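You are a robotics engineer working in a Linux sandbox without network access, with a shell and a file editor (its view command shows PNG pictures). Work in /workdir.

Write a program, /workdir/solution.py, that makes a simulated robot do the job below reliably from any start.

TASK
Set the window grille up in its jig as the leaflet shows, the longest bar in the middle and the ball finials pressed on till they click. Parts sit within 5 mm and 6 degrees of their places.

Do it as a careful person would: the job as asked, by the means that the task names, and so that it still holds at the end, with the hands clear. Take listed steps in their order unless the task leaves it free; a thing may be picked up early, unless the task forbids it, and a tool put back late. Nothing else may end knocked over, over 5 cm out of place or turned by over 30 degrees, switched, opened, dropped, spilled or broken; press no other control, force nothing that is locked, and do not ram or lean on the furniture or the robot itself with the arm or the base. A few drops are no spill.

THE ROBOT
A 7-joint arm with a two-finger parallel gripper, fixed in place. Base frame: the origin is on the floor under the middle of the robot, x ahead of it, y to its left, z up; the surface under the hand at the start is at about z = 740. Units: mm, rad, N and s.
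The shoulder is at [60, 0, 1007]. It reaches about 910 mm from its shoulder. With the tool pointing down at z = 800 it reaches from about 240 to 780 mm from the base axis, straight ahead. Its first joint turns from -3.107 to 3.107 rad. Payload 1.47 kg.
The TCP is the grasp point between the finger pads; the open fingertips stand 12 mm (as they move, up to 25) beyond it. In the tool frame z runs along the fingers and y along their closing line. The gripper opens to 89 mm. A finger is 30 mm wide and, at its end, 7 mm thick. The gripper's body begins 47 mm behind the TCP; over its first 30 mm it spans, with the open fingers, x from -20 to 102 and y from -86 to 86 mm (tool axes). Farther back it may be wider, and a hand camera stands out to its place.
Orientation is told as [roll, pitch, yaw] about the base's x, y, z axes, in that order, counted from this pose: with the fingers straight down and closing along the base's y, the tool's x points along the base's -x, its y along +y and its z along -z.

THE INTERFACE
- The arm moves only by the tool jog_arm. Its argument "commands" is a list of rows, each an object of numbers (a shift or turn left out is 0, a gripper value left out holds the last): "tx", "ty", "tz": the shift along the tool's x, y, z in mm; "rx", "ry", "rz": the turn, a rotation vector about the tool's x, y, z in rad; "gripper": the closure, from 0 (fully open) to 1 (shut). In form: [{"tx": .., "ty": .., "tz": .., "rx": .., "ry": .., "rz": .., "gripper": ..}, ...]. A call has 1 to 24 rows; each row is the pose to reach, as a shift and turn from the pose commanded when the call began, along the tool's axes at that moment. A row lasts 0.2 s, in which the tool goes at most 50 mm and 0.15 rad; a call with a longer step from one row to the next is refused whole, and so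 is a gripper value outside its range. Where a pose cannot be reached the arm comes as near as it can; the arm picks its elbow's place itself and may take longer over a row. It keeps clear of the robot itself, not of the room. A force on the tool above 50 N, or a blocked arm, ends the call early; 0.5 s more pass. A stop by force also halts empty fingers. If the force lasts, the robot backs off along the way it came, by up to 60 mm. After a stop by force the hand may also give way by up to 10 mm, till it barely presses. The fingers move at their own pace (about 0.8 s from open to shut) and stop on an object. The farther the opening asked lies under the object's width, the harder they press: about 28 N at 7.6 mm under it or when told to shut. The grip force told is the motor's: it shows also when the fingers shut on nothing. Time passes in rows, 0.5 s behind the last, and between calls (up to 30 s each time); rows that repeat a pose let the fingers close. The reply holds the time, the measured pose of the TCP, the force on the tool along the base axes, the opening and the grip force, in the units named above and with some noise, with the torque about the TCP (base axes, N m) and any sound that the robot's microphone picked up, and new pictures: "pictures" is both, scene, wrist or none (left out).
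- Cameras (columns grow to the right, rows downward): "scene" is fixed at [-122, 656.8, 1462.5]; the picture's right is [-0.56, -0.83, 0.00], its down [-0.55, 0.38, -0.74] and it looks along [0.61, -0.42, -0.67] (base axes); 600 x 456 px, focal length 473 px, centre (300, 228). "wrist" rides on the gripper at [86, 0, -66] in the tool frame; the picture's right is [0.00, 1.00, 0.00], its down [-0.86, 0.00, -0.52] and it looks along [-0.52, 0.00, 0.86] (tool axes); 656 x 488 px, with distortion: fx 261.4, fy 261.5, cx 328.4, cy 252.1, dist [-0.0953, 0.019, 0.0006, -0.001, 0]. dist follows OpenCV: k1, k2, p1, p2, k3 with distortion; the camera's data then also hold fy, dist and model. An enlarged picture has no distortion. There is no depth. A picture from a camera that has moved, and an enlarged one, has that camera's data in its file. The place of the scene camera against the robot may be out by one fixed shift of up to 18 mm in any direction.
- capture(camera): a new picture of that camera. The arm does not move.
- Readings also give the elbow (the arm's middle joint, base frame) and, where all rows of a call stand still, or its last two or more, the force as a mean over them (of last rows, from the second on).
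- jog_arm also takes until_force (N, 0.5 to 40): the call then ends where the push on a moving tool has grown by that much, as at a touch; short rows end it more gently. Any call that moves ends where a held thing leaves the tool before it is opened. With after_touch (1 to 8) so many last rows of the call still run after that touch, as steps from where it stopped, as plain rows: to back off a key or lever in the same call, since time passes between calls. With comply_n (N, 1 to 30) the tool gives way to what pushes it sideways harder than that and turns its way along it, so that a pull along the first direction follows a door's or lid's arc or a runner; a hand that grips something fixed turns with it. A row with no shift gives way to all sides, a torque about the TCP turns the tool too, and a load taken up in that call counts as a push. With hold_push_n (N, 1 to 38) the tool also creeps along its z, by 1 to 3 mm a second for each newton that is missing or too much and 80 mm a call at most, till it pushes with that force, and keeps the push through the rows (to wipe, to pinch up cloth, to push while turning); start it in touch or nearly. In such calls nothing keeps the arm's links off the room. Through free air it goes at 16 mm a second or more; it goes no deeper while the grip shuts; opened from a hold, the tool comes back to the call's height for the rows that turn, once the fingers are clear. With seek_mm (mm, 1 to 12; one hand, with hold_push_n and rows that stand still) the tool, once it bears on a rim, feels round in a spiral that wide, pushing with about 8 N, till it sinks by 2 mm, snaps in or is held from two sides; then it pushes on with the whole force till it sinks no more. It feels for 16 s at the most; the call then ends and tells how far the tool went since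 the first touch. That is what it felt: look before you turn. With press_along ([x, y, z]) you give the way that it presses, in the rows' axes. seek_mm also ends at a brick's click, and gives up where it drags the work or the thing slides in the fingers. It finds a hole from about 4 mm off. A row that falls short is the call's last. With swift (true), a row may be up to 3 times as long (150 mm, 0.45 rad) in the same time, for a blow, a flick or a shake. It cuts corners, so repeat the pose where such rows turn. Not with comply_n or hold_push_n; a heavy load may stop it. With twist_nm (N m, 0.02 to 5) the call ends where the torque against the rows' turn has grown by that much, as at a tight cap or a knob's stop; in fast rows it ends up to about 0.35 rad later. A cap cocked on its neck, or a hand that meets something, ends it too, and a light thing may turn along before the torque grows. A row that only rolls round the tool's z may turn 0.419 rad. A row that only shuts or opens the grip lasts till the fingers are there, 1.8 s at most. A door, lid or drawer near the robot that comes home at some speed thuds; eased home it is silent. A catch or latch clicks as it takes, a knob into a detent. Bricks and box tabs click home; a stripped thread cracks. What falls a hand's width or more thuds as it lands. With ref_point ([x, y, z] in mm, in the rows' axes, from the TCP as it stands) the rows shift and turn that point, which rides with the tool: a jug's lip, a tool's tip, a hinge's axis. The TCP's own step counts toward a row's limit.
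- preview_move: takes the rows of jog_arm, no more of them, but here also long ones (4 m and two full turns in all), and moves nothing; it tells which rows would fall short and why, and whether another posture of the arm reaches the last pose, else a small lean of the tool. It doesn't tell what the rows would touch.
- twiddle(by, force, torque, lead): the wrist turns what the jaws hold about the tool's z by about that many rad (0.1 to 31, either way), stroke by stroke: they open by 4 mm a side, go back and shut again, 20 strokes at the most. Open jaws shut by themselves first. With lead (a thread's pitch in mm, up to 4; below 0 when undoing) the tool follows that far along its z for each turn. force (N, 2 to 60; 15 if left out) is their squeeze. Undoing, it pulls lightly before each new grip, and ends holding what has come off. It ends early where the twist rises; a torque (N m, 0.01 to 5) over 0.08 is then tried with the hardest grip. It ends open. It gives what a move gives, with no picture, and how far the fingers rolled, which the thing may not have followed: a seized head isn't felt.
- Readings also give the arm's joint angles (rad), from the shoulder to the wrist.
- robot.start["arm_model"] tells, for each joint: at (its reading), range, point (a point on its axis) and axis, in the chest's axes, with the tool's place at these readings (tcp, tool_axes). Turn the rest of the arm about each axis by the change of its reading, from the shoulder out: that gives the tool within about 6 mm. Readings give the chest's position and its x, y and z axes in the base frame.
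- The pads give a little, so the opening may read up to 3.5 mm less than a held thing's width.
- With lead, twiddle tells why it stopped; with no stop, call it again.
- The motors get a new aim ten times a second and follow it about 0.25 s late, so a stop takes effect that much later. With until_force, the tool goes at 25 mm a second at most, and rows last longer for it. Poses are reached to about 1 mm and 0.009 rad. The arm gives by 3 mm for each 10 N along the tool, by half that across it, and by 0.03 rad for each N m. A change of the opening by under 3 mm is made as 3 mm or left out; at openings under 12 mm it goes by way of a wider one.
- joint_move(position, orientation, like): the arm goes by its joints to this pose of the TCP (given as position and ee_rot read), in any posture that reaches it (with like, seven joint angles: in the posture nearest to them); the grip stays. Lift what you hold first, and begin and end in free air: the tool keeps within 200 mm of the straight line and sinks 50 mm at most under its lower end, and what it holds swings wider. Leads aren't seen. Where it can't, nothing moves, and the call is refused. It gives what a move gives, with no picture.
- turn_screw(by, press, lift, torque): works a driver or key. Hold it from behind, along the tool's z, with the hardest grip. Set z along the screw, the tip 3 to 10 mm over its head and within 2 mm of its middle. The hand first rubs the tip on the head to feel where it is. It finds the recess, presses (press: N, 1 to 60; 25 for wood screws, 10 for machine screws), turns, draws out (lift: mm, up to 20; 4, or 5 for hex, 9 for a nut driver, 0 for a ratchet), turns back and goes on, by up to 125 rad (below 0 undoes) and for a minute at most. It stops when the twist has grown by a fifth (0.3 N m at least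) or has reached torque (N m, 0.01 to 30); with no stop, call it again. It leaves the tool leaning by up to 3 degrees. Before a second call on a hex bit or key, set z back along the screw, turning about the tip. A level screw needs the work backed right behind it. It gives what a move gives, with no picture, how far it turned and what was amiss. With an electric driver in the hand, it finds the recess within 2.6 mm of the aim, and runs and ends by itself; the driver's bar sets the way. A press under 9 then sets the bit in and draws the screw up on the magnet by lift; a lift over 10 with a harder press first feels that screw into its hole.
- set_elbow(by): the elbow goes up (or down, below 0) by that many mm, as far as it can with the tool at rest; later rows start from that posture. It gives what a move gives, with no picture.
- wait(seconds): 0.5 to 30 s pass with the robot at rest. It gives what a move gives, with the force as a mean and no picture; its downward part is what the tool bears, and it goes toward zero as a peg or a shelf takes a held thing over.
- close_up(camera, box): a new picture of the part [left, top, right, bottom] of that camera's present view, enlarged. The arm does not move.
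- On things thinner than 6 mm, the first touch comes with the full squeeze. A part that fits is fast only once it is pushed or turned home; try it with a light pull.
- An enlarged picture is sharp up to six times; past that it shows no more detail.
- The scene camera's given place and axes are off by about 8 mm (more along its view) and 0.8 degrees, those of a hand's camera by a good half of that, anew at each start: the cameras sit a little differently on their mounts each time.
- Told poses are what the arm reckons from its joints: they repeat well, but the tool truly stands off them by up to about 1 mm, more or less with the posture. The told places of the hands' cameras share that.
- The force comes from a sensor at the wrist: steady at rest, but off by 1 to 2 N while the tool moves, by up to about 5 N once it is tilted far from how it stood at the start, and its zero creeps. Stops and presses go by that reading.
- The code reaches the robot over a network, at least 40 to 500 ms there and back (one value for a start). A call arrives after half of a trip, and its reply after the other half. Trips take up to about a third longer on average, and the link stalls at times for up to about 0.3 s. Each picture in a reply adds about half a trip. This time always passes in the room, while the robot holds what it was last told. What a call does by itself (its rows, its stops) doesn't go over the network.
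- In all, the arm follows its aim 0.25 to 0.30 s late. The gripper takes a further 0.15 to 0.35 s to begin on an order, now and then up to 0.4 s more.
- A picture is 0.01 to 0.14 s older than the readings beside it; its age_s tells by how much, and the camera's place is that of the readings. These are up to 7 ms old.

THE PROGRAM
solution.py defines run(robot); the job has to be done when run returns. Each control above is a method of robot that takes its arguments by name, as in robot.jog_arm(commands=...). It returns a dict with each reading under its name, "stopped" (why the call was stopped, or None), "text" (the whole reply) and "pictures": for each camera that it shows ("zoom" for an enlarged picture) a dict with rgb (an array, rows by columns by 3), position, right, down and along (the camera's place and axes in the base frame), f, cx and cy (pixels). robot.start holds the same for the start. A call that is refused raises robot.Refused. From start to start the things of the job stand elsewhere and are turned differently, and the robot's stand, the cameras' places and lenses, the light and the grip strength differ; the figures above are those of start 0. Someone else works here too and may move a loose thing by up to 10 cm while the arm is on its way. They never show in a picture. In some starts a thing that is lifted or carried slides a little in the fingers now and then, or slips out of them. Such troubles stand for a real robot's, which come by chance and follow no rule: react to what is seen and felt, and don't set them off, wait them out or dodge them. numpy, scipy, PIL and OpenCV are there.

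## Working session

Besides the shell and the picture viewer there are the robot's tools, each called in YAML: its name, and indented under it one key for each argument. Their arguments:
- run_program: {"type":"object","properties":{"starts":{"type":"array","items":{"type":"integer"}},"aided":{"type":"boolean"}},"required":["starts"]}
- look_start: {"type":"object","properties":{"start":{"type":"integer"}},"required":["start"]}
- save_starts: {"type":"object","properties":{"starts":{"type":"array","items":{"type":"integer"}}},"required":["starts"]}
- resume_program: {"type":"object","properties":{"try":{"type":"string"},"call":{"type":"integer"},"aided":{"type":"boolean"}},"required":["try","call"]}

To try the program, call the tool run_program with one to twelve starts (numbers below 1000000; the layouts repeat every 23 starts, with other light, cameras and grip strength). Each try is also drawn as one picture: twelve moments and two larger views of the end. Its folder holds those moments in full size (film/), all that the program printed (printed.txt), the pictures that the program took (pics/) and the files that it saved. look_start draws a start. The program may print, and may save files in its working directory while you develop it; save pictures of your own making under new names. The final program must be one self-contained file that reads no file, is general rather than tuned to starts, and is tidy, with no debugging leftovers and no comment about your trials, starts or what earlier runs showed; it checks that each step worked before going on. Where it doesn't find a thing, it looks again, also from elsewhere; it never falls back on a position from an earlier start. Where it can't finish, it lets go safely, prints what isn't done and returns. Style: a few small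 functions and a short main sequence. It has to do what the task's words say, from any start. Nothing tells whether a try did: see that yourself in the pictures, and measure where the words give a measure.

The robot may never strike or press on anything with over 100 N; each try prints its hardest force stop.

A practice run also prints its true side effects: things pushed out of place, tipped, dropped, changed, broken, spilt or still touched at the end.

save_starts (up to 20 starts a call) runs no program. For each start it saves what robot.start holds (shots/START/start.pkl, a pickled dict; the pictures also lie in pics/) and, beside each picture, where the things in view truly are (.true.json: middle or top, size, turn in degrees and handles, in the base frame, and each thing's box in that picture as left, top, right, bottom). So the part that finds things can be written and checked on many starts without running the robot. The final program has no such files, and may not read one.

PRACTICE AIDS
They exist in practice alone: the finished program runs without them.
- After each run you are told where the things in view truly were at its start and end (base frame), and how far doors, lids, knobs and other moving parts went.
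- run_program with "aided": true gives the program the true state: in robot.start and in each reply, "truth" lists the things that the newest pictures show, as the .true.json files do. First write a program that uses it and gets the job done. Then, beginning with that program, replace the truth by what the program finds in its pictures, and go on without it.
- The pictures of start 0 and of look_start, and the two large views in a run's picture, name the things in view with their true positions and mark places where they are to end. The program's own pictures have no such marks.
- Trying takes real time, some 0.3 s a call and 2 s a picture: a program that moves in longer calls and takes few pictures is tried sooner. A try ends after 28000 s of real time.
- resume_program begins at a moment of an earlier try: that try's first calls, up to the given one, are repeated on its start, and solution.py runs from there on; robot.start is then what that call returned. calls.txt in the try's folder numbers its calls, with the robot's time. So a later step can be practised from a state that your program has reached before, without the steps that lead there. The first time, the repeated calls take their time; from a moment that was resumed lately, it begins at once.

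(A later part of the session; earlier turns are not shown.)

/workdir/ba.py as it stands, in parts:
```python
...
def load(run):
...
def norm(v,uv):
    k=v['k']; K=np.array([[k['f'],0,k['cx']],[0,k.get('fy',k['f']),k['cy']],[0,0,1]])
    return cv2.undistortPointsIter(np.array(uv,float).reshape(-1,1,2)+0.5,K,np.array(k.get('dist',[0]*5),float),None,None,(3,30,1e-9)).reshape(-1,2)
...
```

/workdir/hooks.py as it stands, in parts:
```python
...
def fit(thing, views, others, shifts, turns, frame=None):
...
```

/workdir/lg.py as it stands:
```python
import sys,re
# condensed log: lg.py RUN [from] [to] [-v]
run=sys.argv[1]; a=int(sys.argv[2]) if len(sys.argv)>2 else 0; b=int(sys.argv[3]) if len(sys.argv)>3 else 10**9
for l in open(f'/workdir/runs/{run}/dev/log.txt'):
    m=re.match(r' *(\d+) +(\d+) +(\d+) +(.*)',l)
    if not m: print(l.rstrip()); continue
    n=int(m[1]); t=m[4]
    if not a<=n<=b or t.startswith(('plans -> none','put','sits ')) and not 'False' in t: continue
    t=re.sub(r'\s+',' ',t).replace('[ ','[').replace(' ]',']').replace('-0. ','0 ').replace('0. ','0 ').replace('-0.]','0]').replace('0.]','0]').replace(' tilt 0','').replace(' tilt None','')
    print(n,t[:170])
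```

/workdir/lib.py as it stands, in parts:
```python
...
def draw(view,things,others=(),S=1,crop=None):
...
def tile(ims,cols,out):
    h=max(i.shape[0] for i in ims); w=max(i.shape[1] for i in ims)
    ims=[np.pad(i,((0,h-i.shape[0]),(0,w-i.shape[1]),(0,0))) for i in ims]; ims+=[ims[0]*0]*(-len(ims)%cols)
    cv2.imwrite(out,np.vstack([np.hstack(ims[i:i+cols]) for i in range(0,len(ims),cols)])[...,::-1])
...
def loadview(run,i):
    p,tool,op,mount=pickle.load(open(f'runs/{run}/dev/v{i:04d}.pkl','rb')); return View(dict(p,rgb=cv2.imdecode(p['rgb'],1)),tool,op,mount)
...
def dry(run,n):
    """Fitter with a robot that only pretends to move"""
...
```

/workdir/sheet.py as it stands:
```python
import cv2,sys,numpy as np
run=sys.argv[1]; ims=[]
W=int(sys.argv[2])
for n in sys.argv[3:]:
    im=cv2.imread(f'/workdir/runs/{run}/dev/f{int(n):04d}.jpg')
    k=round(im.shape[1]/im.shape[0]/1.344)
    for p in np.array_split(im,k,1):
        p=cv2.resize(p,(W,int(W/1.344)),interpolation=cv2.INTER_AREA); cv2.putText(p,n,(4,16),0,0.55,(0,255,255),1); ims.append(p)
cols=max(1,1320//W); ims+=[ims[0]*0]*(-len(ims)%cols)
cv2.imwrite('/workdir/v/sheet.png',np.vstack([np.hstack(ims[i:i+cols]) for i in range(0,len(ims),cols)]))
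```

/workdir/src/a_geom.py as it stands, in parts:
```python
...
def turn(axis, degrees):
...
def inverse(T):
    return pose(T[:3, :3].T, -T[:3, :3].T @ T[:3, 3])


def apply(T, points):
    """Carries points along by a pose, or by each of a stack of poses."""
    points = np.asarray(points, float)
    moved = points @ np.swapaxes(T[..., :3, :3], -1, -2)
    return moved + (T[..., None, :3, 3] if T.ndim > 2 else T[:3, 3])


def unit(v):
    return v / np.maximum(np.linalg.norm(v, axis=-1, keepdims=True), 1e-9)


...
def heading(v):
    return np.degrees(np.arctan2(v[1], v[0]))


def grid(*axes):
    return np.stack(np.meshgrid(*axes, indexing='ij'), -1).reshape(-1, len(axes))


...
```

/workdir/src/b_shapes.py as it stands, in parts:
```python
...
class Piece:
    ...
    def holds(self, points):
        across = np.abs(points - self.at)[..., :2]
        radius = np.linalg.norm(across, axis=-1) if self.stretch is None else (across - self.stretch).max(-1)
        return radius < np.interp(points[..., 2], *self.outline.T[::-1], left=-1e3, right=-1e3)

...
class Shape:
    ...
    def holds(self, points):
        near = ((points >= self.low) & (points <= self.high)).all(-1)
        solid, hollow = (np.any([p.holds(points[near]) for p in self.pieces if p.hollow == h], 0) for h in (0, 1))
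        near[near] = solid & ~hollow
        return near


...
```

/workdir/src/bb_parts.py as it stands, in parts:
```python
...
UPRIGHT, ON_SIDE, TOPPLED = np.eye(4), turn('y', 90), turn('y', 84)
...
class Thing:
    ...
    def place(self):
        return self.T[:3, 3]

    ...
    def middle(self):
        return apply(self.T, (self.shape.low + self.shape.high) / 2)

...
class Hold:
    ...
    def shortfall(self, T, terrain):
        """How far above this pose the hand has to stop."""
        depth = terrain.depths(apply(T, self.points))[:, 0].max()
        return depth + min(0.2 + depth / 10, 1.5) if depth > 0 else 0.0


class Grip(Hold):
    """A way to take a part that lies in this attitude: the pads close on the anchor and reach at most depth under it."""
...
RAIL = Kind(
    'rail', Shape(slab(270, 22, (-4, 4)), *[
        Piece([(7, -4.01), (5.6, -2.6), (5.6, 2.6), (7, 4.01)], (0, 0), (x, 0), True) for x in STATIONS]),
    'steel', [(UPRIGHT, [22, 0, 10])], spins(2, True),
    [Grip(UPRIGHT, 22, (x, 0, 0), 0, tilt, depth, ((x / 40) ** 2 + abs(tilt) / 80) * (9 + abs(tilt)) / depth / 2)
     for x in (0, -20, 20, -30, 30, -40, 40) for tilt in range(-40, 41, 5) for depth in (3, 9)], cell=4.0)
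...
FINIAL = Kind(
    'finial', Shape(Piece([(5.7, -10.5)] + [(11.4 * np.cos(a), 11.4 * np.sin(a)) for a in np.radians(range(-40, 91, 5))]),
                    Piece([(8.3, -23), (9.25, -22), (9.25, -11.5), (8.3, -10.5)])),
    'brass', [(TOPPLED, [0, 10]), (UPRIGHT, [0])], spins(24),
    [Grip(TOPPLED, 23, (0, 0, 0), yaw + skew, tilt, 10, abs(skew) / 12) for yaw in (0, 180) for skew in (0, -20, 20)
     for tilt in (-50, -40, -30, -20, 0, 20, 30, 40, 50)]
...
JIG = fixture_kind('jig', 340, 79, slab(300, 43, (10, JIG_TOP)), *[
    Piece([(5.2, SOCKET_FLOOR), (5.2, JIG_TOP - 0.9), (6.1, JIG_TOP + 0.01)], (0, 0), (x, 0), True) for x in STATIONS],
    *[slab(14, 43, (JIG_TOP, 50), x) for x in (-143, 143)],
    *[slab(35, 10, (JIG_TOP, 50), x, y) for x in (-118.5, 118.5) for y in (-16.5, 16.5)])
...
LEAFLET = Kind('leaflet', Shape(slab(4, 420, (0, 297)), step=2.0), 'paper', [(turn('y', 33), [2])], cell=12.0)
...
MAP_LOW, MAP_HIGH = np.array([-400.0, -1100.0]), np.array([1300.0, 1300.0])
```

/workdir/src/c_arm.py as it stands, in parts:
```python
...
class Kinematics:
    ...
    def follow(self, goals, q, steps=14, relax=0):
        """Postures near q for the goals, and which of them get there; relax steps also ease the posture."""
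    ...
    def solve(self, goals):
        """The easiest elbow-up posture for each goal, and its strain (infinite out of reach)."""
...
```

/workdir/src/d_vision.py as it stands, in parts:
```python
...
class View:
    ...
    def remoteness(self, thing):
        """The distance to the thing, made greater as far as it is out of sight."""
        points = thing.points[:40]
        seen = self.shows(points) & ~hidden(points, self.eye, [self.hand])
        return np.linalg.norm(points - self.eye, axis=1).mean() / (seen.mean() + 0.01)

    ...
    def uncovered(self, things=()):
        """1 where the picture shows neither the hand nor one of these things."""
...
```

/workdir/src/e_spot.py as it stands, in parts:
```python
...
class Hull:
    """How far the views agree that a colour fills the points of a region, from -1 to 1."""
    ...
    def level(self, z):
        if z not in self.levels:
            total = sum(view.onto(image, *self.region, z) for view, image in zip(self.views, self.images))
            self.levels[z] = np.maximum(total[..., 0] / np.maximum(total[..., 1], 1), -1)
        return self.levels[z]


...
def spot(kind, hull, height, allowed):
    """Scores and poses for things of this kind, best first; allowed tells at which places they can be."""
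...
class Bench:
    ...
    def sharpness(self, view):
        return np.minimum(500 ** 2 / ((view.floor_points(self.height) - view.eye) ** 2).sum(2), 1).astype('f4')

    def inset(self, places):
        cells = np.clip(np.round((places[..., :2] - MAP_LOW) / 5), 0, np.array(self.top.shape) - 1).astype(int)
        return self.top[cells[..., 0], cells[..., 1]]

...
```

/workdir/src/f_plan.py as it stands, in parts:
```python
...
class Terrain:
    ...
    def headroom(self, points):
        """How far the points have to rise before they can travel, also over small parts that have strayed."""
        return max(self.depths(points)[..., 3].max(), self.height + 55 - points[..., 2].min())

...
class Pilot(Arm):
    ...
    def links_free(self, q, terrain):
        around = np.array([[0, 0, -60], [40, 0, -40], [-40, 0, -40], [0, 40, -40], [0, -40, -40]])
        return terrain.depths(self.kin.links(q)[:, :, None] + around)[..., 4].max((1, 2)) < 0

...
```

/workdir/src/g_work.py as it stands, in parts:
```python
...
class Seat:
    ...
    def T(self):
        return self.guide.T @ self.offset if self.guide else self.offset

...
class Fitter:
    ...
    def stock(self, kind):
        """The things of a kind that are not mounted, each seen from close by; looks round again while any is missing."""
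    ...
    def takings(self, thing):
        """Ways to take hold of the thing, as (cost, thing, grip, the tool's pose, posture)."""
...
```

View /workdir/v/sheet.png

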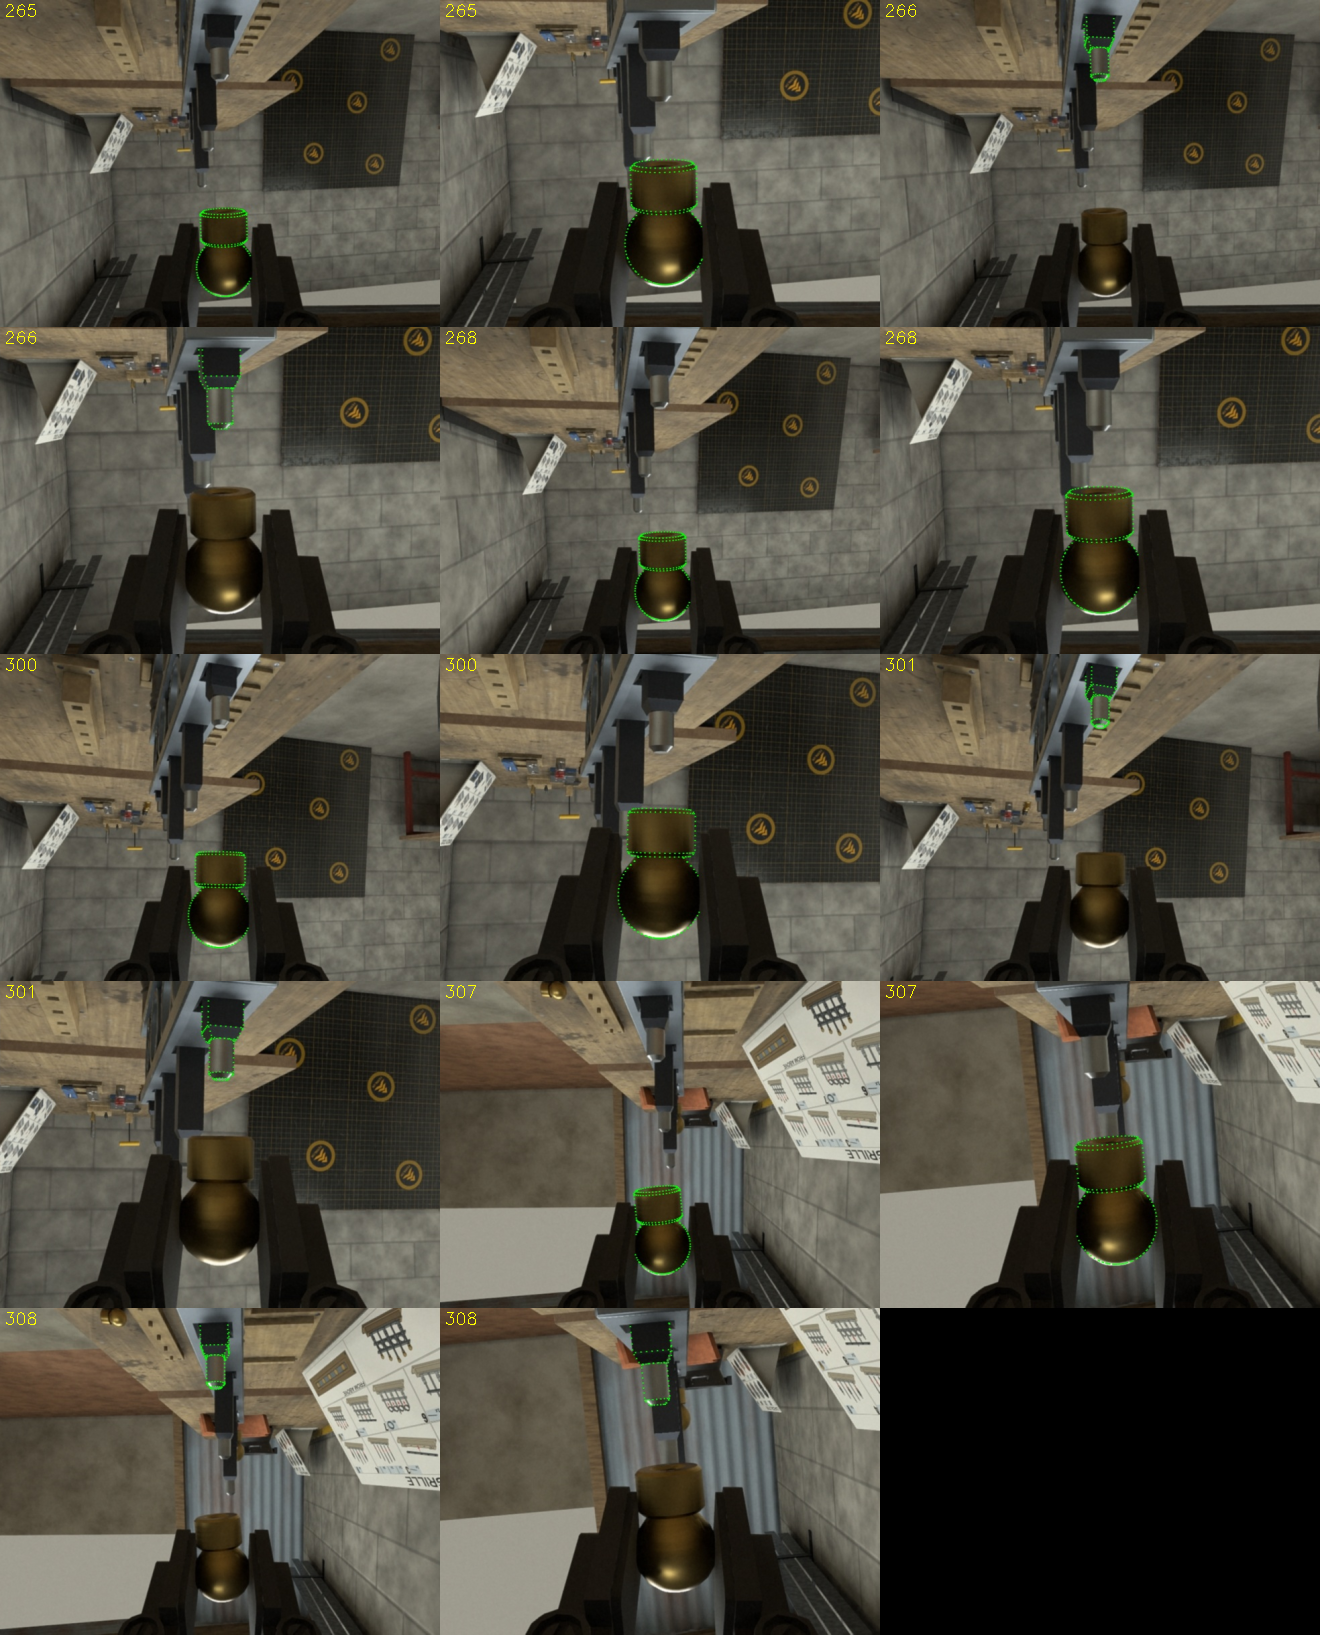

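```bash
cd /workdir && cat > t23.py <<'EOF'
from lib import *
import sys
def plot(f,out,extra=()):
    B=f.bench; im=np.full((800,700,3),255,'u1'); S=0.6
    P=lambda p:(np.stack([350-(p[...,1]-200)*S*0.8,760-(p[...,0])*S*1.0*0.8],-1)).astype(int)
    for c in np.argwhere(B.top>0)[::3]:
        p=P(MAP_LOW+5*c); cv2.circle(im,tuple(p.tolist()),1,(230,210,180),-1)
    for t in B.things+list(extra):
        for p in P(t.points): cv2.circle(im,tuple(p.tolist()),1,{'pale':(200,150,50),'paper':(150,150,150),'brass':(255,160,0)}.get(t.kind.colour,(0,0,0)),-1)
    c=tuple(P(f.arm.kin.shoulder).tolist())
    for r in (5,300,500,700): cv2.circle(im,c,int(r*S*.8),(255,0,0),1)
    return im[250:]
if __name__=='__main__':
  ims=[]
  for run in ('019_start3','019_start5','019_start1'):
    ss=sorted(glob.glob(f'runs/{run}/dev/s0*.pkl')); n=int(ss[-1][-8:-4]); f=dry(run,n); print(run,n,[ (t.kind.name,t.middle.round(),np.linalg.norm((t.middle-f.arm.kin.shoulder)[:2]).round()) for t in f.bench.loose if t.kind in (RAIL,)])
    ims.append(plot(f,None))
  f=dry('019_start1',int(sorted(glob.glob(f'runs/019_start1/dev/s0*.pkl'))[0][-8:-4])); ims.append(plot(f,None))
  j=f.stock(JIG)[0]
  print([(inverse(j.T)@t.T)[:3,3].round() for t in f.bench.loose if t.kind is FINIAL])
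  tile(ims,2,'v/a.png')
EOF
OMP_NUM_THREADS=1 python t23.py
```

```text
019_start3 692 [('rail', array([802.,  51., 764.]), np.float64(744.0)), ('rail', array([842.,  92., 765.]), np.float64(787.0))]
019_start5 753 [('rail', array([767.,  89., 765.]), np.float64(713.0)), ('rail', array([807., 128., 766.]), np.float64(758.0))]
019_start1 979 [('rail', array([700., 233., 765.]), np.float64(681.0))]
[array([-274.,  185.,   11.]), array([-387.,  214.,   11.]), array([-367.,   51.,   10.]), array([-230.,  162.,   11.]), array([-33., -39.,  22.])]
```

View /workdir/v/a.png

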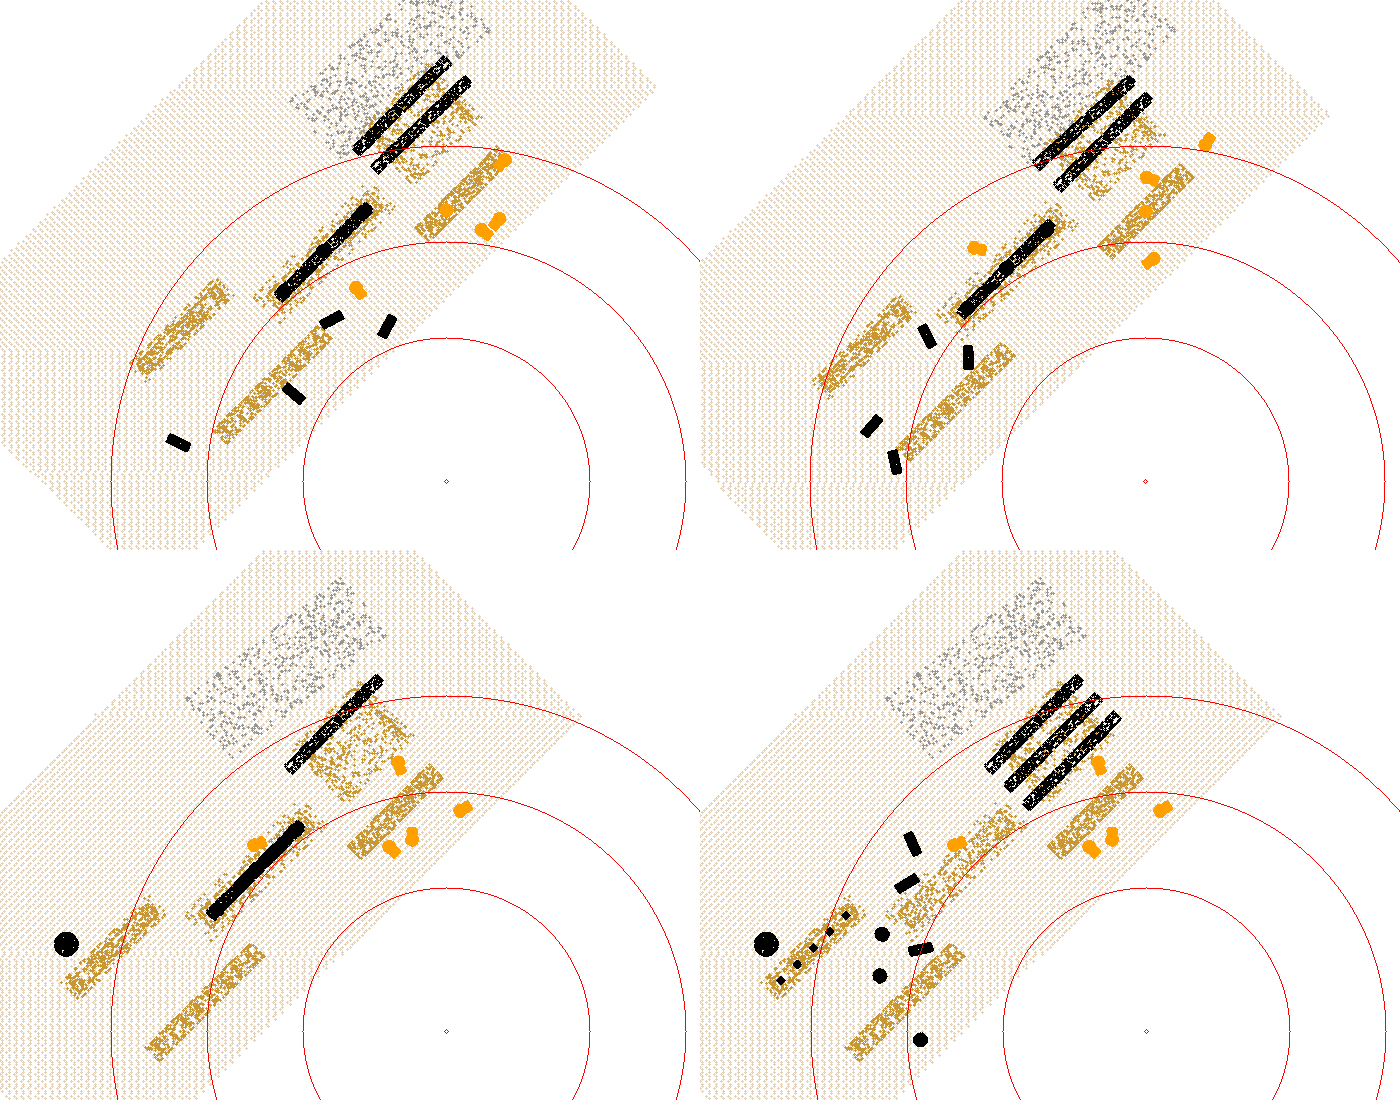

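```bash
cd /workdir && cat > t24.py <<'EOF'
from lib import *
for run,n in (('019_start3',692),('019_start5',753)):
  f=dry(run,n); a=f.arm; print(run, a.kin.low, a.kin.high)
  for t in [t for t in f.bench.loose if t.kind is RAIL]:
    tk=f.takings(t); print(t.middle,len(tk),[(round(w[0],1),w[2].held[:3,3].round(),round(np.degrees(np.arcsin(w[3][2,0])))) for w in sorted(tk,key=lambda w:w[0])[:4]])
    terrain=f.bench.terrain(without=[t])
    for x in (0,-30,-55):
      s=''
      for sg in (1,-1):
       for tilt in range(0,61,10):
        P=t.T.copy()
        if P[2,2]<0: P=P@turn('x',180)
        if P[:3,0]@(t.place-a.kin.shoulder)<0: P=P@turn('z',180)
        g=Grip(UPRIGHT,22,(x,0,0),0 if sg>0 else 180,sg*tilt,9); T=P@inverse(g.held)
        q,c=a.kin.solve(T[None]); pts=apply(T,g.points); drop=g.shortfall(T,terrain)
        H=T.copy(); H[2,3]+=max(60,terrain.headroom(pts)+12); _,ok=a.kin.follow(H[None],q)
        s+=f" {sg*tilt}:"+('K' if not np.isfinite(c[0]) else '')+('D' if drop>3 else '')+('A' if not ok[0] else '')+('L' if not a.links_free(q,terrain)[0] else '')
      print(x,s)
print(np.array(pickle.load(open('runs/019_start3/dev/start.pkl','rb'))['arm_model']['range']).T)
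EOF
OMP_NUM_THREADS=1 python t24.py
```

```text
019_start3 [-2.9  -0.62 -1.2   0.75 -2.4  -1.2  -2.9 ] [2.9  1.6  1.2  2.93 2.4  2.3  2.9 ]
[802.34  51.16 763.95] 0 []
0  0:KDA 10:KDA 20:DA 30:D 40:DL 50:DL 60:DL 0:KDA -10:KDA -20:DA -30:D -40:DL -50:DL -60:DL
-30  0:KDA 10:DA 20:D 30:D 40:DL 50:DL 60:DL 0:KDA -10:DA -20:D -30:D -40:DL -50:DL -60:DL
-55  0:DA 10:DA 20:D 30:D 40:DL 50:DL 60:DL 0:DA -10:DA -20:D -30:D -40:DL -50:DL -60:DL
[841.71  92.09 764.59] 0 []
0  0:KDA 10:KDA 20:KDA 30:KDAL 40:DAL 50:DL 60:DL 0:KDA -10:KDA -20:KDAL -30:KDAL -40:DAL -50:DAL -60:DL
-30  0:KDA 10:KDA 20:KDA 30:DAL 40:DAL 50:DL 60:DL 0:KDA -10:KDAL -20:KDA -30:DAL -40:DAL -50:DL -60:DL
-55  0:KDA 10:KDAL 20:DA 30:DAL 40:DL 50:DL 60:DL 0:KDA -10:KDAL -20:DA -30:DA -40:DL -50:DL -60:DL
019_start5 [-2.9  -0.62 -1.2   0.75 -2.4  -1.2  -2.9 ] [2.9  1.6  1.2  2.93 2.4  2.3  2.9 ]
[767.03  89.12 765.43] 0 []
0  0:DA 10:DA 20:D 30:D 40:DL 50:DL 60:DL 0:DA -10:DA -20:D -30:D -40:D -50:DL -60:DL
-30  0:DA 10:D 20:D 30:D 40:D 50:DL 60:DL 0:DA -10:D -20:D -30:D -40:D -50:DL -60:DL
-55  0:DA 10:D 20:D 30:D 40:DL 50:DL 60:DL 0:DA -10:D -20:D -30:D -40:DL -50:DL -60:DL
[806.94 128.48 765.61] 0 []
0  0:KDA 10:KDA 20:DA 30:DA 40:DAL 50:DL 60:DL 0:KDA -10:KDA -20:DA -30:DA -40:DAL -50:DL -60:DL
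-30  0:KDA 10:KDA 20:DA 30:DA 40:DL 50:DL 60:DL 0:KDA -10:KDA -20:DA -30:DA -40:DL -50:DL -60:DL
-55  0:KDA 10:DA 20:DA 30:DA 40:DL 50:DL 60:DL 0:KDA -10:DA -20:DA -30:DA -40:DL -50:DL -60:DL
[[-3.05 -2.02 -3.05 -0.05 -3.05 -1.66 -3.05]
 [ 3.05  2.06  3.05  3.16  3.05  3.11  3.05]]
```

```bash
cd /workdir && cat > t24.py <<'EOF'
from lib import *
for run,n in (('019_start3',692),('019_start5',753),('019_start1',979),('019_start6',714),('019_start0',954)):
  ss=sorted(glob.glob(f'runs/{run}/dev/s0*.pkl')); n=int(ss[-1][-8:-4])
  f=dry(run,n); a=f.arm
  l=[t for t in f.bench.fixtures if t.kind is LEAFLET][0]; print(run,l.place,l.T[:3,2],l.middle)
  st=pickle.load(open(f'runs/{run}/dev/start.pkl','rb')); print([u for u in st['truth'] if 'leaf' in u['name'] or 'stand' in u['name'] or 'instr' in u['name']])
print([u['name'] for u in st['truth']])
EOF
OMP_NUM_THREADS=1 python t24.py; grep -h "leaflet" runs/019_start*/dev/log.txt | head
```

```text
019_start3 [988.7  170.72 742.23] [-0.41 -0.36  0.83] [927.36 116.62 866.18]
[]
019_start5 [965.46 197.65 742.5 ] [-0.38 -0.39  0.84] [909.64 139.   866.99]
[]
019_start1 [756.25 286.29 746.01] [0.41 0.32 0.85] [817.08 333.79 872.88]
[]
019_start6 [ 660.88 -517.71  745.09] [0.51 0.04 0.86] [ 737.31 -511.99  872.29]
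[]
019_start0 [833.24 206.72 745.27] [0.42 0.31 0.85] [895.83 252.94 871.76]
[]
['punched rail', 'punched rail', 'punched rail', 'short square bar', 'medium square bar', 'long square bar', 'medium square bar', 'short square bar', 'knuckled sleeve', 'knuckled sleeve', 'knuckled sleeve', 'scroll ring', 'scroll ring', 'scroll ring', 'scroll ring', 'ball finial']
  51     72   10   best -> leaflet 0.31/0.85 [896. 253. 872.] leaflet 0.34/0.20 [825. 324. 867.]
  49     66   10   best -> leaflet 0.36/0.85 [817. 334. 873.] leaflet 0.34/0.26 [757. 311. 868.]
  50     77   11   best -> leaflet 0.34/0.27 [927. 117. 866.] leaflet 0.19/0.24 [963. 113. 864.]
  50     66   10   best -> leaflet 0.32/0.24 [910. 139. 867.] leaflet 0.22/0.28 [923. 150. 867.]
  58     68   11   best -> leaflet 0.31/0.79 [ 737. -512.  872.] leaflet 0.28/0.53 [ 747. -510.  868.]
```

View /workdir/runs/019_start3/film/00_0s.png

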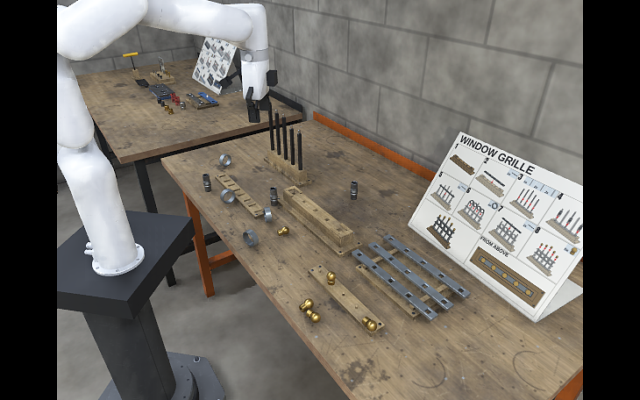

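```bash
cd /workdir && cat > t25.py <<'EOF'
from lib import *
import os
def survey_views(run):
    V=[];i=1
    while True:
        p,tool,op,mount=pickle.load(open(f'runs/{run}/dev/v{i:04d}.pkl','rb'))
        if 'dist' not in p: return V
        V.append(loadview(run,i)); i+=1
if __name__=='__main__':
 ims=[]
 for run in ('019_start3','019_start5'):
  ss=sorted(glob.glob(f'runs/{run}/dev/s0*.pkl')); f=dry(run,int(ss[0][-8:-4])); B=f.bench; V=survey_views(run)
  for v in V: v.T=v.told@B.mount
  cells=np.argwhere(B.top); low,high=MAP_LOW+5*cells.min(0),MAP_LOW+5*cells.max(0); print(low,high,len(V))
  hull=Hull(V,[v.uncovered()*B.sharpness(v) for v in V],'paper',B.wood,low,high,12.)
  for s,T in spot(LEAFLET,hull,B.height,lambda at:(B.inset(at)>8)&(np.hypot(*at.T)<1000))[:6]: print(round(s,2),T[:3,3],heading(T[:3,2]).round())
  l=[t for t in B.fixtures if t.kind is LEAFLET][0]
  for v in sorted(V,key=lambda v:v.remoteness(l))[:3]:
    ims.append(cv2.resize(draw(v,[l]),None,fx=.45,fy=.45,interpolation=cv2.INTER_AREA))
  ims.append(cv2.resize(np.dstack([(hull.level(B.height+z)*127+128).clip(0,255).astype('u1') for z in (40,120,200)])[::-1,::-1],(318,237)))
 tile(ims,4,'v/a.png')
EOF
OMP_NUM_THREADS=1 python t25.py
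```

```text
[-170. -440.] [1295. 1115.] 13
0.34 [982.   172.   741.26] -135.0
0.33 [970.   184.   741.26] -135.0
0.29 [982.   184.   741.26] -127.0
0.28 [970.   196.   741.26] -131.0
0.27 [970.   172.   741.26] -138.0
0.26 [958.   196.   741.26] -131.0
[-200. -385.] [1295. 1140.] 13
0.32 [952.   203.   742.86] -131.0
0.32 [964.   191.   742.86] -131.0
0.3 [940.   215.   742.86] -135.0
0.29 [940.   239.   742.86] 153.0
0.29 [940.   251.   742.86] 153.0
0.28 [952.   215.   742.86] -135.0
```

View /workdir/v/a.png

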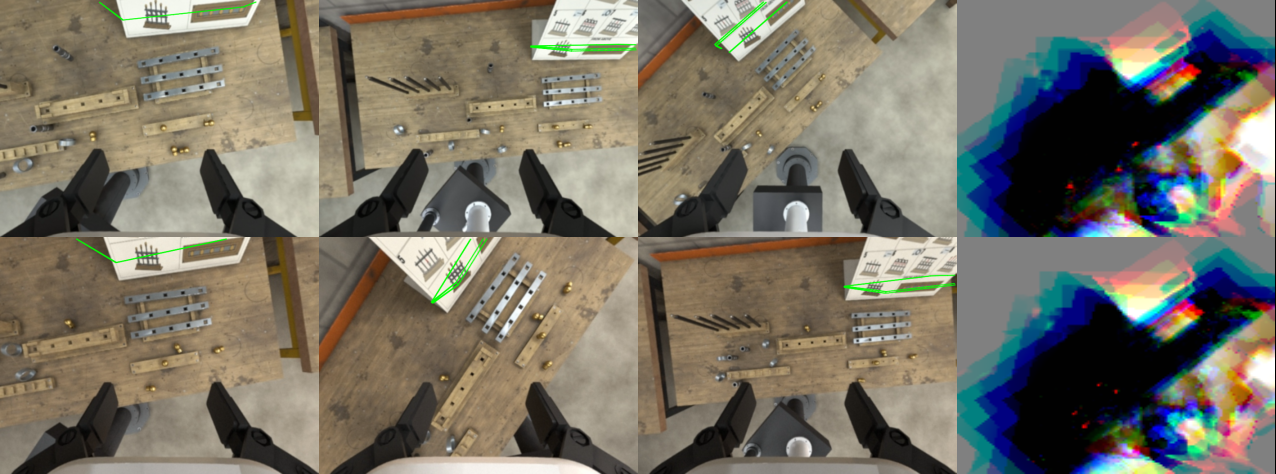

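```bash
cd /workdir && cat > t26.py <<'EOF'
from t25 import *
for run in sorted(glob.glob('runs/01[89]*'))+['runs/015_start4']:
  run=run[5:]
  try: ss=sorted(glob.glob(f'runs/{run}/dev/s0*.pkl')); f=dry(run,int(ss[0][-8:-4])); B=f.bench; V=survey_views(run)
  except Exception as e: print(run,e); continue
  for v in V: v.T=v.told@B.mount
  cells=np.argwhere(B.top); low,high=MAP_LOW+5*cells.min(0),MAP_LOW+5*cells.max(0)
  hull=Hull(V,[v.uncovered()*B.sharpness(v) for v in V],'paper',B.wood,low,high,12.)
  c=[(s,T) for s,T in spot(LEAFLET,hull,B.height,lambda at:(B.inset(at)>8)&(np.hypot(*at.T)<1000)) if T[:2,2]@unit(T[:2,3])>0.1]
  print(run,end=' ')
  for s,T in c[:4]:
    t=Thing(LEAFLET,T); vs=sorted(V,key=lambda v:v.remoteness(t))[:5]; m=fit(t,vs,[],(8.4,8.4,1.5),(.5,.5,3.5))
    print(round(s,2),T[:2,3].round(),heading(T[:3,2]).round(),'->',round(m,2),t.place[:2].round(),heading(t.T[:3,2]).round(),end=' | ')
  print()
EOF
OMP_NUM_THREADS=1 python t26.py
```

```text
018_start0 0.3 [837. 189.] 47.0 -> 0.84 [833. 207.] 36.0 | 0.29 [837. 177.] 51.0 -> 0.84 [833. 207.] 36.0 | 0.29 [849. 177.] 47.0 -> 0.85 [833. 207.] 36.0 | 0.29 [849. 153.] 58.0 -> 0.19 [863. 149.] 61.0 | 
018_start1 0.35 [769. 248.] 55.0 -> 0.85 [756. 286.] 38.0 | 0.34 [781. 248.] 58.0 -> 0.84 [756. 286.] 38.0 | 0.33 [769. 272.] 47.0 -> 0.85 [756. 286.] 38.0 | 0.33 [769. 260.] 51.0 -> 0.85 [756. 286.] 38.0 | 
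018_start3 0.18 [898.  76.] 44.0 -> 0.24 [900.  63.] 46.0 | 0.18 [874. 100.] 36.0 -> 0.22 [863.  91.] 38.0 | 0.18 [886. 100.] 36.0 -> 0.31 [916. 105.] 38.0 | 0.17 [922. 112.] 51.0 -> 0.84 [943. 124.] 40.0 | 
018_start6 0.32 [ 666. -538.] 7.0 -> 0.79 [ 661. -518.] 4.0 | 0.31 [ 654. -538.] 15.0 -> 0.8 [ 661. -518.] 4.0 | 0.31 [ 666. -526.] 7.0 -> 0.8 [ 661. -518.] 4.0 | 0.31 [ 654. -526.] 11.0 -> 0.8 [ 661. -518.] 4.0 | 
019_start0 0.31 [837. 184.] 47.0 -> 0.84 [833. 207.] 36.0 | 0.3 [849. 160.] 58.0 -> 0.24 [844. 187.] 47.0 | 0.29 [825. 196.] 47.0 -> 0.84 [833. 207.] 36.0 | 0.29 [849. 184.] 51.0 -> 0.84 [833. 207.] 36.0 | 
019_start1 0.36 [769. 248.] 55.0 -> 0.85 [756. 286.] 38.0 | 0.34 [769. 272.] 47.0 -> 0.85 [756. 286.] 38.0 | 0.33 [769. 260.] 51.0 -> 0.85 [756. 286.] 38.0 | 0.33 [781. 248.] 58.0 -> 0.83 [756. 286.] 38.0 | 
019_start3 0.19 [898.  76.] 44.0 -> 0.24 [899.  63.] 44.0 | 0.18 [886. 100.] 36.0 -> 0.31 [917. 105.] 38.0 | 0.18 [886.  88.] 40.0 -> 0.27 [869.  94.] 44.0 | 0.18 [874. 100.] 36.0 -> 0.22 [861.  92.] 37.0 | 
019_start5 0.22 [868.  95.] 47.0 -> 0.27 [864.  96.] 42.0 | 0.22 [856. 107.] 44.0 -> 0.25 [850. 112.] 43.0 | 0.22 [904. 119.] 58.0 -> 0.83 [909. 142.] 42.0 | 0.21 [904. 131.] 47.0 -> 0.82 [909. 142.] 42.0 | 
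019_start6 0.31 [ 654. -538.] 11.0 -> 0.79 [ 661. -518.] 4.0 | 0.31 [ 666. -538.] 7.0 -> 0.79 [ 661. -518.] 4.0 | 0.3 [ 654. -526.] 11.0 -> 0.79 [ 661. -518.] 4.0 | 0.3 [ 642. -538.] 15.0 -> 0.79 [ 661. -518.] 4.0 | 
015_start4 0.34 [ 704. -318.] 0.0 -> 0.83 [ 707. -302.] -7.0 | 0.34 [ 704. -306.] -4.0 -> 0.83 [ 707. -302.] -7.0 | 0.33 [ 704. -330.] 4.0 -> 0.83 [ 707. -302.] -7.0 | 0.33 [ 692. -318.] 0.0 -> 0.83 [ 707. -302.] -7.0 | 
```

```bash
cd /workdir && cat > t26.py <<'EOF'
from t25 import *
import lib
def stencil2(kind,rest):
    T=kind.rests[0]; r=np.random.default_rng(0)
    inner=apply(T,np.c_[np.zeros(160),r.uniform(-200,200,160),r.uniform(0,200,160)]); 
    outer=np.r_[np.c_[r.uniform(-30,-8,80),r.uniform(-220,220,80),np.zeros(80)],apply(T,np.c_[np.zeros(80),r.choice([-1,1],80)*r.uniform(220,245,80),r.uniform(0,200,80)])]
    inner[:,2]=np.round(inner[:,2]/15)*15; outer[:,2]=np.round(outer[:,2]/15)*15
    return inner,outer
def stencil3(kind,rest):
    T, gap = kind.rests[rest], 1.6 * kind.cell
    skin = apply(T, kind.shape.skin)
    low, high = skin.min(0), skin.max(0); high[2]=min(high[2],TOP)
    bottom = low[2]
    heights = np.arange(3 * ((high[2] - 1) // 3), bottom, -3 * np.ceil((high[2] - bottom) / 24))
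    points = grid(*(np.arange(low[k] - 2 * gap, high[k] + 2 * gap, kind.cell / 3) for k in (0, 1)),np.r_[heights[0] + 9 * np.arange(1, 3), heights])
    points = np.random.default_rng(0).permutation(points)[:60000]
    solid = kind.shape.holds(apply(inverse(T), points))
    away = cKDTree(skin).query(points, distance_upper_bound=2 * gap)[0]
    return points[solid][:160], points[~solid & (away > gap) & (away < 2 * gap)][:160]
for run in ['018_start0','018_start1','018_start3','019_start3','019_start5','019_start6','015_start4']:
  ss=sorted(glob.glob(f'runs/{run}/dev/s0*.pkl')); f=dry(run,int(ss[0][-8:-4])); B=f.bench; V=survey_views(run)
  for v in V: v.T=v.told@B.mount
  cells=np.argwhere(B.top); low,high=MAP_LOW+5*cells.min(0),MAP_LOW+5*cells.max(0)
  hull=Hull(V,[v.uncovered()*B.sharpness(v) for v in V],'paper',B.wood,low,high,12.)
  for st,TOP in ((stencil2,0),(stencil3,40),(stencil3,90)):
   lib.stencil=st
   c=[(s,T) for s,T in spot(LEAFLET,hull,B.height,lambda at:(B.inset(at)>8)&(np.hypot(*at.T)<1050))]
   print(run,TOP,end=' ')
   for s,T in c[:3]:
    t=Thing(LEAFLET,T); vs=sorted(V,key=lambda v:v.remoteness(t))[:5]; m=fit(t,vs,[],(8.4,8.4,1.5),(.5,.5,3.5))
    print(round(s,2),T[:2,3].round(),heading(T[:3,2]).round(),'->',round(m,2),end=' | ')
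   print()
EOF
OMP_NUM_THREADS=1 python t26.py
```

```text
018_start0 0 0.74 [825. 201.] 33.0 -> 0.84 | 0.74 [825. 213.] 33.0 -> 0.84 | 0.73 [813. 213.] 29.0 -> 0.84 | 
018_start0 40 0.61 [849. 213.] -145.0 -> 0.29 | 0.61 [837. 225.] -145.0 -> 0.31 | 0.58 [849. 225.] -149.0 -> 0.3 | 
018_start0 90 0.5 [837. 249.] -150.0 -> 0.21 | 0.5 [849. 225.] -150.0 -> 0.27 | 0.48 [849. 213.] -150.0 -> 0.3 | 
018_start1 0 0.88 [745. 296.] 33.0 -> 0.85 | 0.87 [757. 296.] 37.0 -> 0.85 | 0.87 [745. 284.] 33.0 -> 0.85 | 
018_start1 40 0.66 [769. 296.] -145.0 -> 0.28 | 0.64 [769. 308.] -145.0 -> 0.3 | 0.62 [781. 284.] -145.0 -> 0.26 | 
018_start1 90 0.41 [769. 308.] -146.0 -> 0.28 | 0.38 [769. 320.] -150.0 -> 0.27 | 0.36 [757. 320.] -146.0 -> 0.23 | 
018_start3 0 0.57 [922. 124.] 37.0 -> 0.84 | 0.56 [934. 124.] 41.0 -> 0.84 | 0.54 [934. 112.] 41.0 -> 0.84 | 
018_start3 40 0.67 [958. 136.] -140.0 -> 0.35 | 0.67 [958. 124.] -140.0 -> 0.35 | 0.63 [946. 136.] -140.0 -> 0.36 | 
018_start3 90 0.53 [946. 148.] -141.0 -> 0.35 | 0.52 [934. 160.] -141.0 -> 0.31 | 0.51 [958. 136.] -141.0 -> 0.35 | 
019_start3 0 0.57 [922. 124.] 37.0 -> 0.85 | 0.57 [934. 124.] 41.0 -> 0.85 | 0.55 [946. 112.] 41.0 -> 0.85 | 
019_start3 40 0.68 [958. 124.] -140.0 -> 0.34 | 0.68 [958. 136.] -140.0 -> 0.35 | 0.64 [946. 136.] -140.0 -> 0.35 | 
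019_start3 90 0.52 [958. 136.] -141.0 -> 0.35 | 0.52 [946. 148.] -141.0 -> 0.35 | 0.52 [934. 160.] -141.0 -> 0.29 | 
019_start5 0 0.64 [904. 143.] 41.0 -> 0.83 | 0.64 [916. 143.] 41.0 -> 0.82 | 0.64 [892. 143.] 41.0 -> 0.82 | 
019_start5 40 0.67 [928. 155.] -140.0 -> 0.35 | 0.65 [916. 155.] -136.0 -> 0.34 | 0.65 [928. 143.] -136.0 -> 0.36 | 
019_start5 90 0.5 [928. 155.] -141.0 -> 0.36 | 0.5 [916. 167.] -141.0 -> 0.32 | 0.48 [904. 179.] -141.0 -> 0.27 | 
019_start6 0 0.86 [ 666. -526.] 4.0 -> 0.79 | 0.84 [ 654. -526.] 4.0 -> 0.79 | 0.83 [ 654. -514.] 4.0 -> 0.79 | 
019_start6 40 0.42 [ 690. -514.] 180.0 -> 0.22 | 0.41 [ 690. -502.] 180.0 -> 0.21 | 0.4 [ 690. -526.] -176.0 -> 0.22 | 
019_start6 90 0.37 [ 654. -514.] 4.0 -> 0.79 | 0.37 [ 666. -526.] 4.0 -> 0.79 | 0.35 [ 654. -526.] 4.0 -> 0.79 | 
015_start4 0 0.91 [ 704. -294.] -8.0 -> 0.83 | 0.91 [ 704. -306.] -8.0 -> 0.83 | 0.89 [ 704. -282.] -12.0 -> 0.83 | 
015_start4 40 0.58 [ 728. -306.] 171.0 -> 0.25 | 0.57 [ 728. -294.] 171.0 -> 0.25 | 0.55 [ 728. -318.] 171.0 -> 0.25 | 
015_start4 90 0.36 [ 704. -306.] -4.0 -> 0.83 | 0.36 [ 776. -306.] -176.0 -> 0.15 | 0.35 [ 932. -378.] 163.0 -> 0.3 | 
```

```bash
cd /workdir && python - <<'EOF'
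import pickle,glob
for n in (302,322,352):
  d=pickle.load(open(f'runs/019_start1/dev/f{n:04d}.pkl','rb'))
  for u in d['truth']:
    if 'ring' in u['name']: print(n,{k:v for k,v in u.items() if k not in('box','name')})
EOF
python lg.py 019_start1 761 930 | grep -v "best ->" | grep "fit#.*ring\|install\|lower" | cut -c1-130; python lg.py 019_start5 625 690 | cut -c1-130
```

```text
302 {'centre': [457.0, 336.0, 883.0], 'size': [46.0, 16.0, 46.0], 'yaw': -45.0, 'tilt': 15, 'foot_top_z': [855.0, 911.0]}
302 {'centre': [415.0, 376.0, 883.0], 'size': [46.0, 16.0, 46.0], 'yaw': 135.0, 'tilt': 90, 'foot_top_z': [860.0, 906.0]}
302 {'centre': [334.0, 457.0, 883.0], 'size': [46.0, 16.0, 46.0], 'yaw': -44.0, 'tilt': 30, 'foot_top_z': [852.0, 914.0]}
302 {'centre': [376.0, 416.0, 883.0], 'size': [46.0, 16.0, 46.0], 'yaw': -46.0, 'tilt': 150, 'foot_top_z': [852.0, 914.0]}
322 {'centre': [458.0, 336.0, 883.0], 'size': [46.0, 16.0, 46.0], 'yaw': -45.0, 'tilt': 15, 'foot_top_z': [855.0, 911.0]}
322 {'centre': [416.0, 376.0, 883.0], 'size': [46.0, 16.0, 46.0], 'yaw': -38.0, 'tilt': 90, 'foot_top_z': [860.0, 906.0]}
322 {'centre': [335.0, 457.0, 883.0], 'size': [46.0, 16.0, 46.0], 'yaw': -44.0, 'tilt': 30, 'foot_top_z': [852.0, 914.0]}
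322 {'centre': [377.0, 416.0, 883.0], 'size': [46.0, 16.0, 46.0], 'yaw': -46.0, 'tilt': 150, 'foot_top_z': [852.0, 914.0]}
352 {'centre': [458.0, 336.0, 883.0], 'size': [46.0, 16.0, 46.0], 'yaw': -45.0, 'tilt': 15, 'foot_top_z': [855.0, 911.0]}
352 {'centre': [416.0, 376.0, 883.0], 'size': [46.0, 16.0, 46.0], 'yaw': -24.0, 'tilt': 90, 'foot_top_z': [860.0, 906.0]}
352 {'centre': [335.0, 458.0, 883.0], 'size': [46.0, 16.0, 46.0], 'yaw': -44.0, 'tilt': 30, 'foot_top_z': [852.0, 914.0]}
352 {'centre': [377.0, 417.0, 883.0], 'size': [46.0, 16.0, 46.0], 'yaw': -46.0, 'tilt': 150, 'foot_top_z': [852.0, 914.0]}
823 fit#202 ring m=0.70 d=[0 0 0] r=[0 0 0] e=[0.8 -0.4 -1.1] tilt 90
831 fit#203 ring m=0.63 d=[0.2 0 0.3] r=[0 -0.1 0.1] e=[0.9 -1. -0.5]
851 lower [-90.6 -1.1 174.5] yaw 179 tilt -7
853 lower -> True [-91.3 -1.5 175.6] F [-1. -0.2 3.2]
860 fit#208 ring m=0.62 d=[-0.5 0.9 0.8] r=[0 0 -0.8] e=[-0.1 -1.1 0] tilt 15
860 fit#209 ring m=0.60 d=[-0.1 1.5 0.2] r=[0 0 -0.5] e=[0.3 -0.5 -0.6] tilt 15
860 install ==== ring [-29.3 -0.5 141.5]
868 fit#210 ring m=0.73 d=[0.3 -0.1 0.2] r=[-0.1 0.1 0.3] e=[0.1 -0.4 0.1] tilt 142
887 lower [-32.6 -0.9 175.7] yaw 179 tilt -6
889 lower -> True [-32.5 -0.9 177.] F [-0.5 0.6 2.5]
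896 fit#215 ring m=0.65 d=[-1.3 0.3 0.7] r=[0 0 -0.5] e=[0 -1.2 -0.2] tilt 90
896 fit#216 ring m=0.62 d=[-1. 0.9 0.2] r=[0 0 -0.2] e=[0.4 -0.5 -0.8] tilt 90
896 install ==== ring [28.5 -0.2 141.2]
905 fit#217 ring m=0.72 d=[0 0.3 0.5] r=[-0.4 -0.1 -0.1] e=[0.7 -0.1 -0.6] tilt 90
926 lower [-33.6 144. 28.1] yaw 14 tilt 59
927 lower -> True [-34.1 144.2 27.5] F [-0.3 0.5 0.6]
625 lower [-124. 1.9 120.7] yaw 165 tilt -37
628 lower -> True [-123.4 1.8 120.6] F [-0.4 -0.1 1.8]
635 fit#178 sleeve m=0.54 d=[-0.6 -1. -0.8] r=[-1. 0.5 0] e=[-0.1 0.4 -0.8]
635 fit#179 sleeve m=0.49 d=[-0.9 -1.5 -0.1] r=[0 0 0] e=[-0.4 -0.1 0]
635 install ==== sleeve [1.3 -1.7 81.]
635 plans -> 116 best 1.8 held [18.3 0 35.9]
635 take sleeve [361.6 150.1 68.5] yaw -121 tilt -38
642 fit#180 sleeve m=0.56 d=[0.4 0.5 -0.1] r=[0.4 -0.2 0] e=[-0.5 1.4 -0.5]
650 hold#181 m=50/50/50 d=[-0.2 0 -0.1] r=[-0.1 -0.1 0.1] op=21.3 e=[-0.2 0.4 -0.5]
650 take -> op 21.3 held [18.4 -0.4 35.2]
650 TROUBLE in put the sleeve does not go in as it is held
650 recover 
656 hold#182 m=49/49/49 d=[0.2 -0.1 0.2] r=[0 -0.2 0] op=21.3 e=[-0.6 0.4 -0.6]
659 hold#183 m=50/51/51 d=[-0.1 0 -0.1] r=[0 0 0] op=21.3 e=[-0.4 0.6 -0.5]
661 lower [361.4 150.5 68.2] yaw -121 tilt -38
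662 lower -> True [361.6 150.3 68.1] F [-0.2 -1.6 4.8]
666 examine sleeve [365.5 156.2 28.9]
678 fit#185 sleeve m=0.45 d=[0 0 0] r=[0 0 0] e=[-0.7 0.8 -0.4]
678 examine -> True
678 plans -> 117 best 1.9 held [18.3 0 35.9]
678 take sleeve [383.1 34.6 67.7] yaw 4 tilt -38
684 fit#186 sleeve m=0.54 d=[-0.3 -0.2 0.1] r=[0.4 0.4 0] e=[-0.7 0.5 -0.8]
```

```bash
cd /workdir && python lg.py 019_start0 400 500 | cut -c1-150 | head -24; python sheet.py 019_start0 440 232 233 234 236 238
```

```text
400 survey 
449 best -> rail 0.84/0.60 [708. 19. 752.]
449 examine rail [-288.4 46.4 13.7]
459 fit#134 rail m=0.51 d=[0 0 0] r=[0.4 0.2 0.1] e=[-1.8 -0.3 0.8] tilt 164
459 examine -> True
459 plans -> 137 best 3.7 held [-4.6 0 25.1]
459 take rail [-329.6 -40 51.2] yaw 179 tilt 20
463 fit#135 rail m=0.69 d=[-0.5 0.1 -0.5] r=[0.1 0 0] e=[-0.9 0.7 -1.4]
471 hold#136 m=59/61/61 d=[0.2 0.2 0.1] r=[0 -0.2 0] op=21.8 e=[-1.1 0.6 -1.5]
471 take -> op 21.8 held [-4.8 0.2 25.3]
475 hold#137 m=63/62/63 d=[0.1 0.1 0.1] r=[0 0.1 0] op=21.8 e=[-0.8 0.7 -1.4]
478 hold#138 m=61/61/61 d=[0 0.1 0] r=[0 -0.1 0] op=21.8 e=[-1.3 1. -1.2]
478 fit#139 jig m=0.48 d=[-0.5 -0.2 0.2] r=[0 0 0] 
480 lower [4.5 -0.2 73.5] yaw -180 tilt 21
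481 lower -> True [4.6 0.3 73.2] F [1.2 -1. 0.6]
489 fit#140 rail m=0.56 d=[0 0.5 -0.2] r=[-0.5 0.3 0] e=[-0.5 1.5 -0.7]
489 fit#141 rail m=0.56 d=[-0.1 0.3 -0.1] r=[0 0 0.2] e=[-0.5 1.3 -0.5]
489 install ==== short bar [-115.8 -0.5 194.9]
489 plans -> 53 best 0.1 held [0 0 -13.6]
489 take short bar [229.1 -95.8 180.7] yaw -0 tilt -0
495 fit#142 short bar m=0.84 d=[0.3 0.4 0] r=[-0.1 0 -0.1] e=[-0.8 0.5 0]
```

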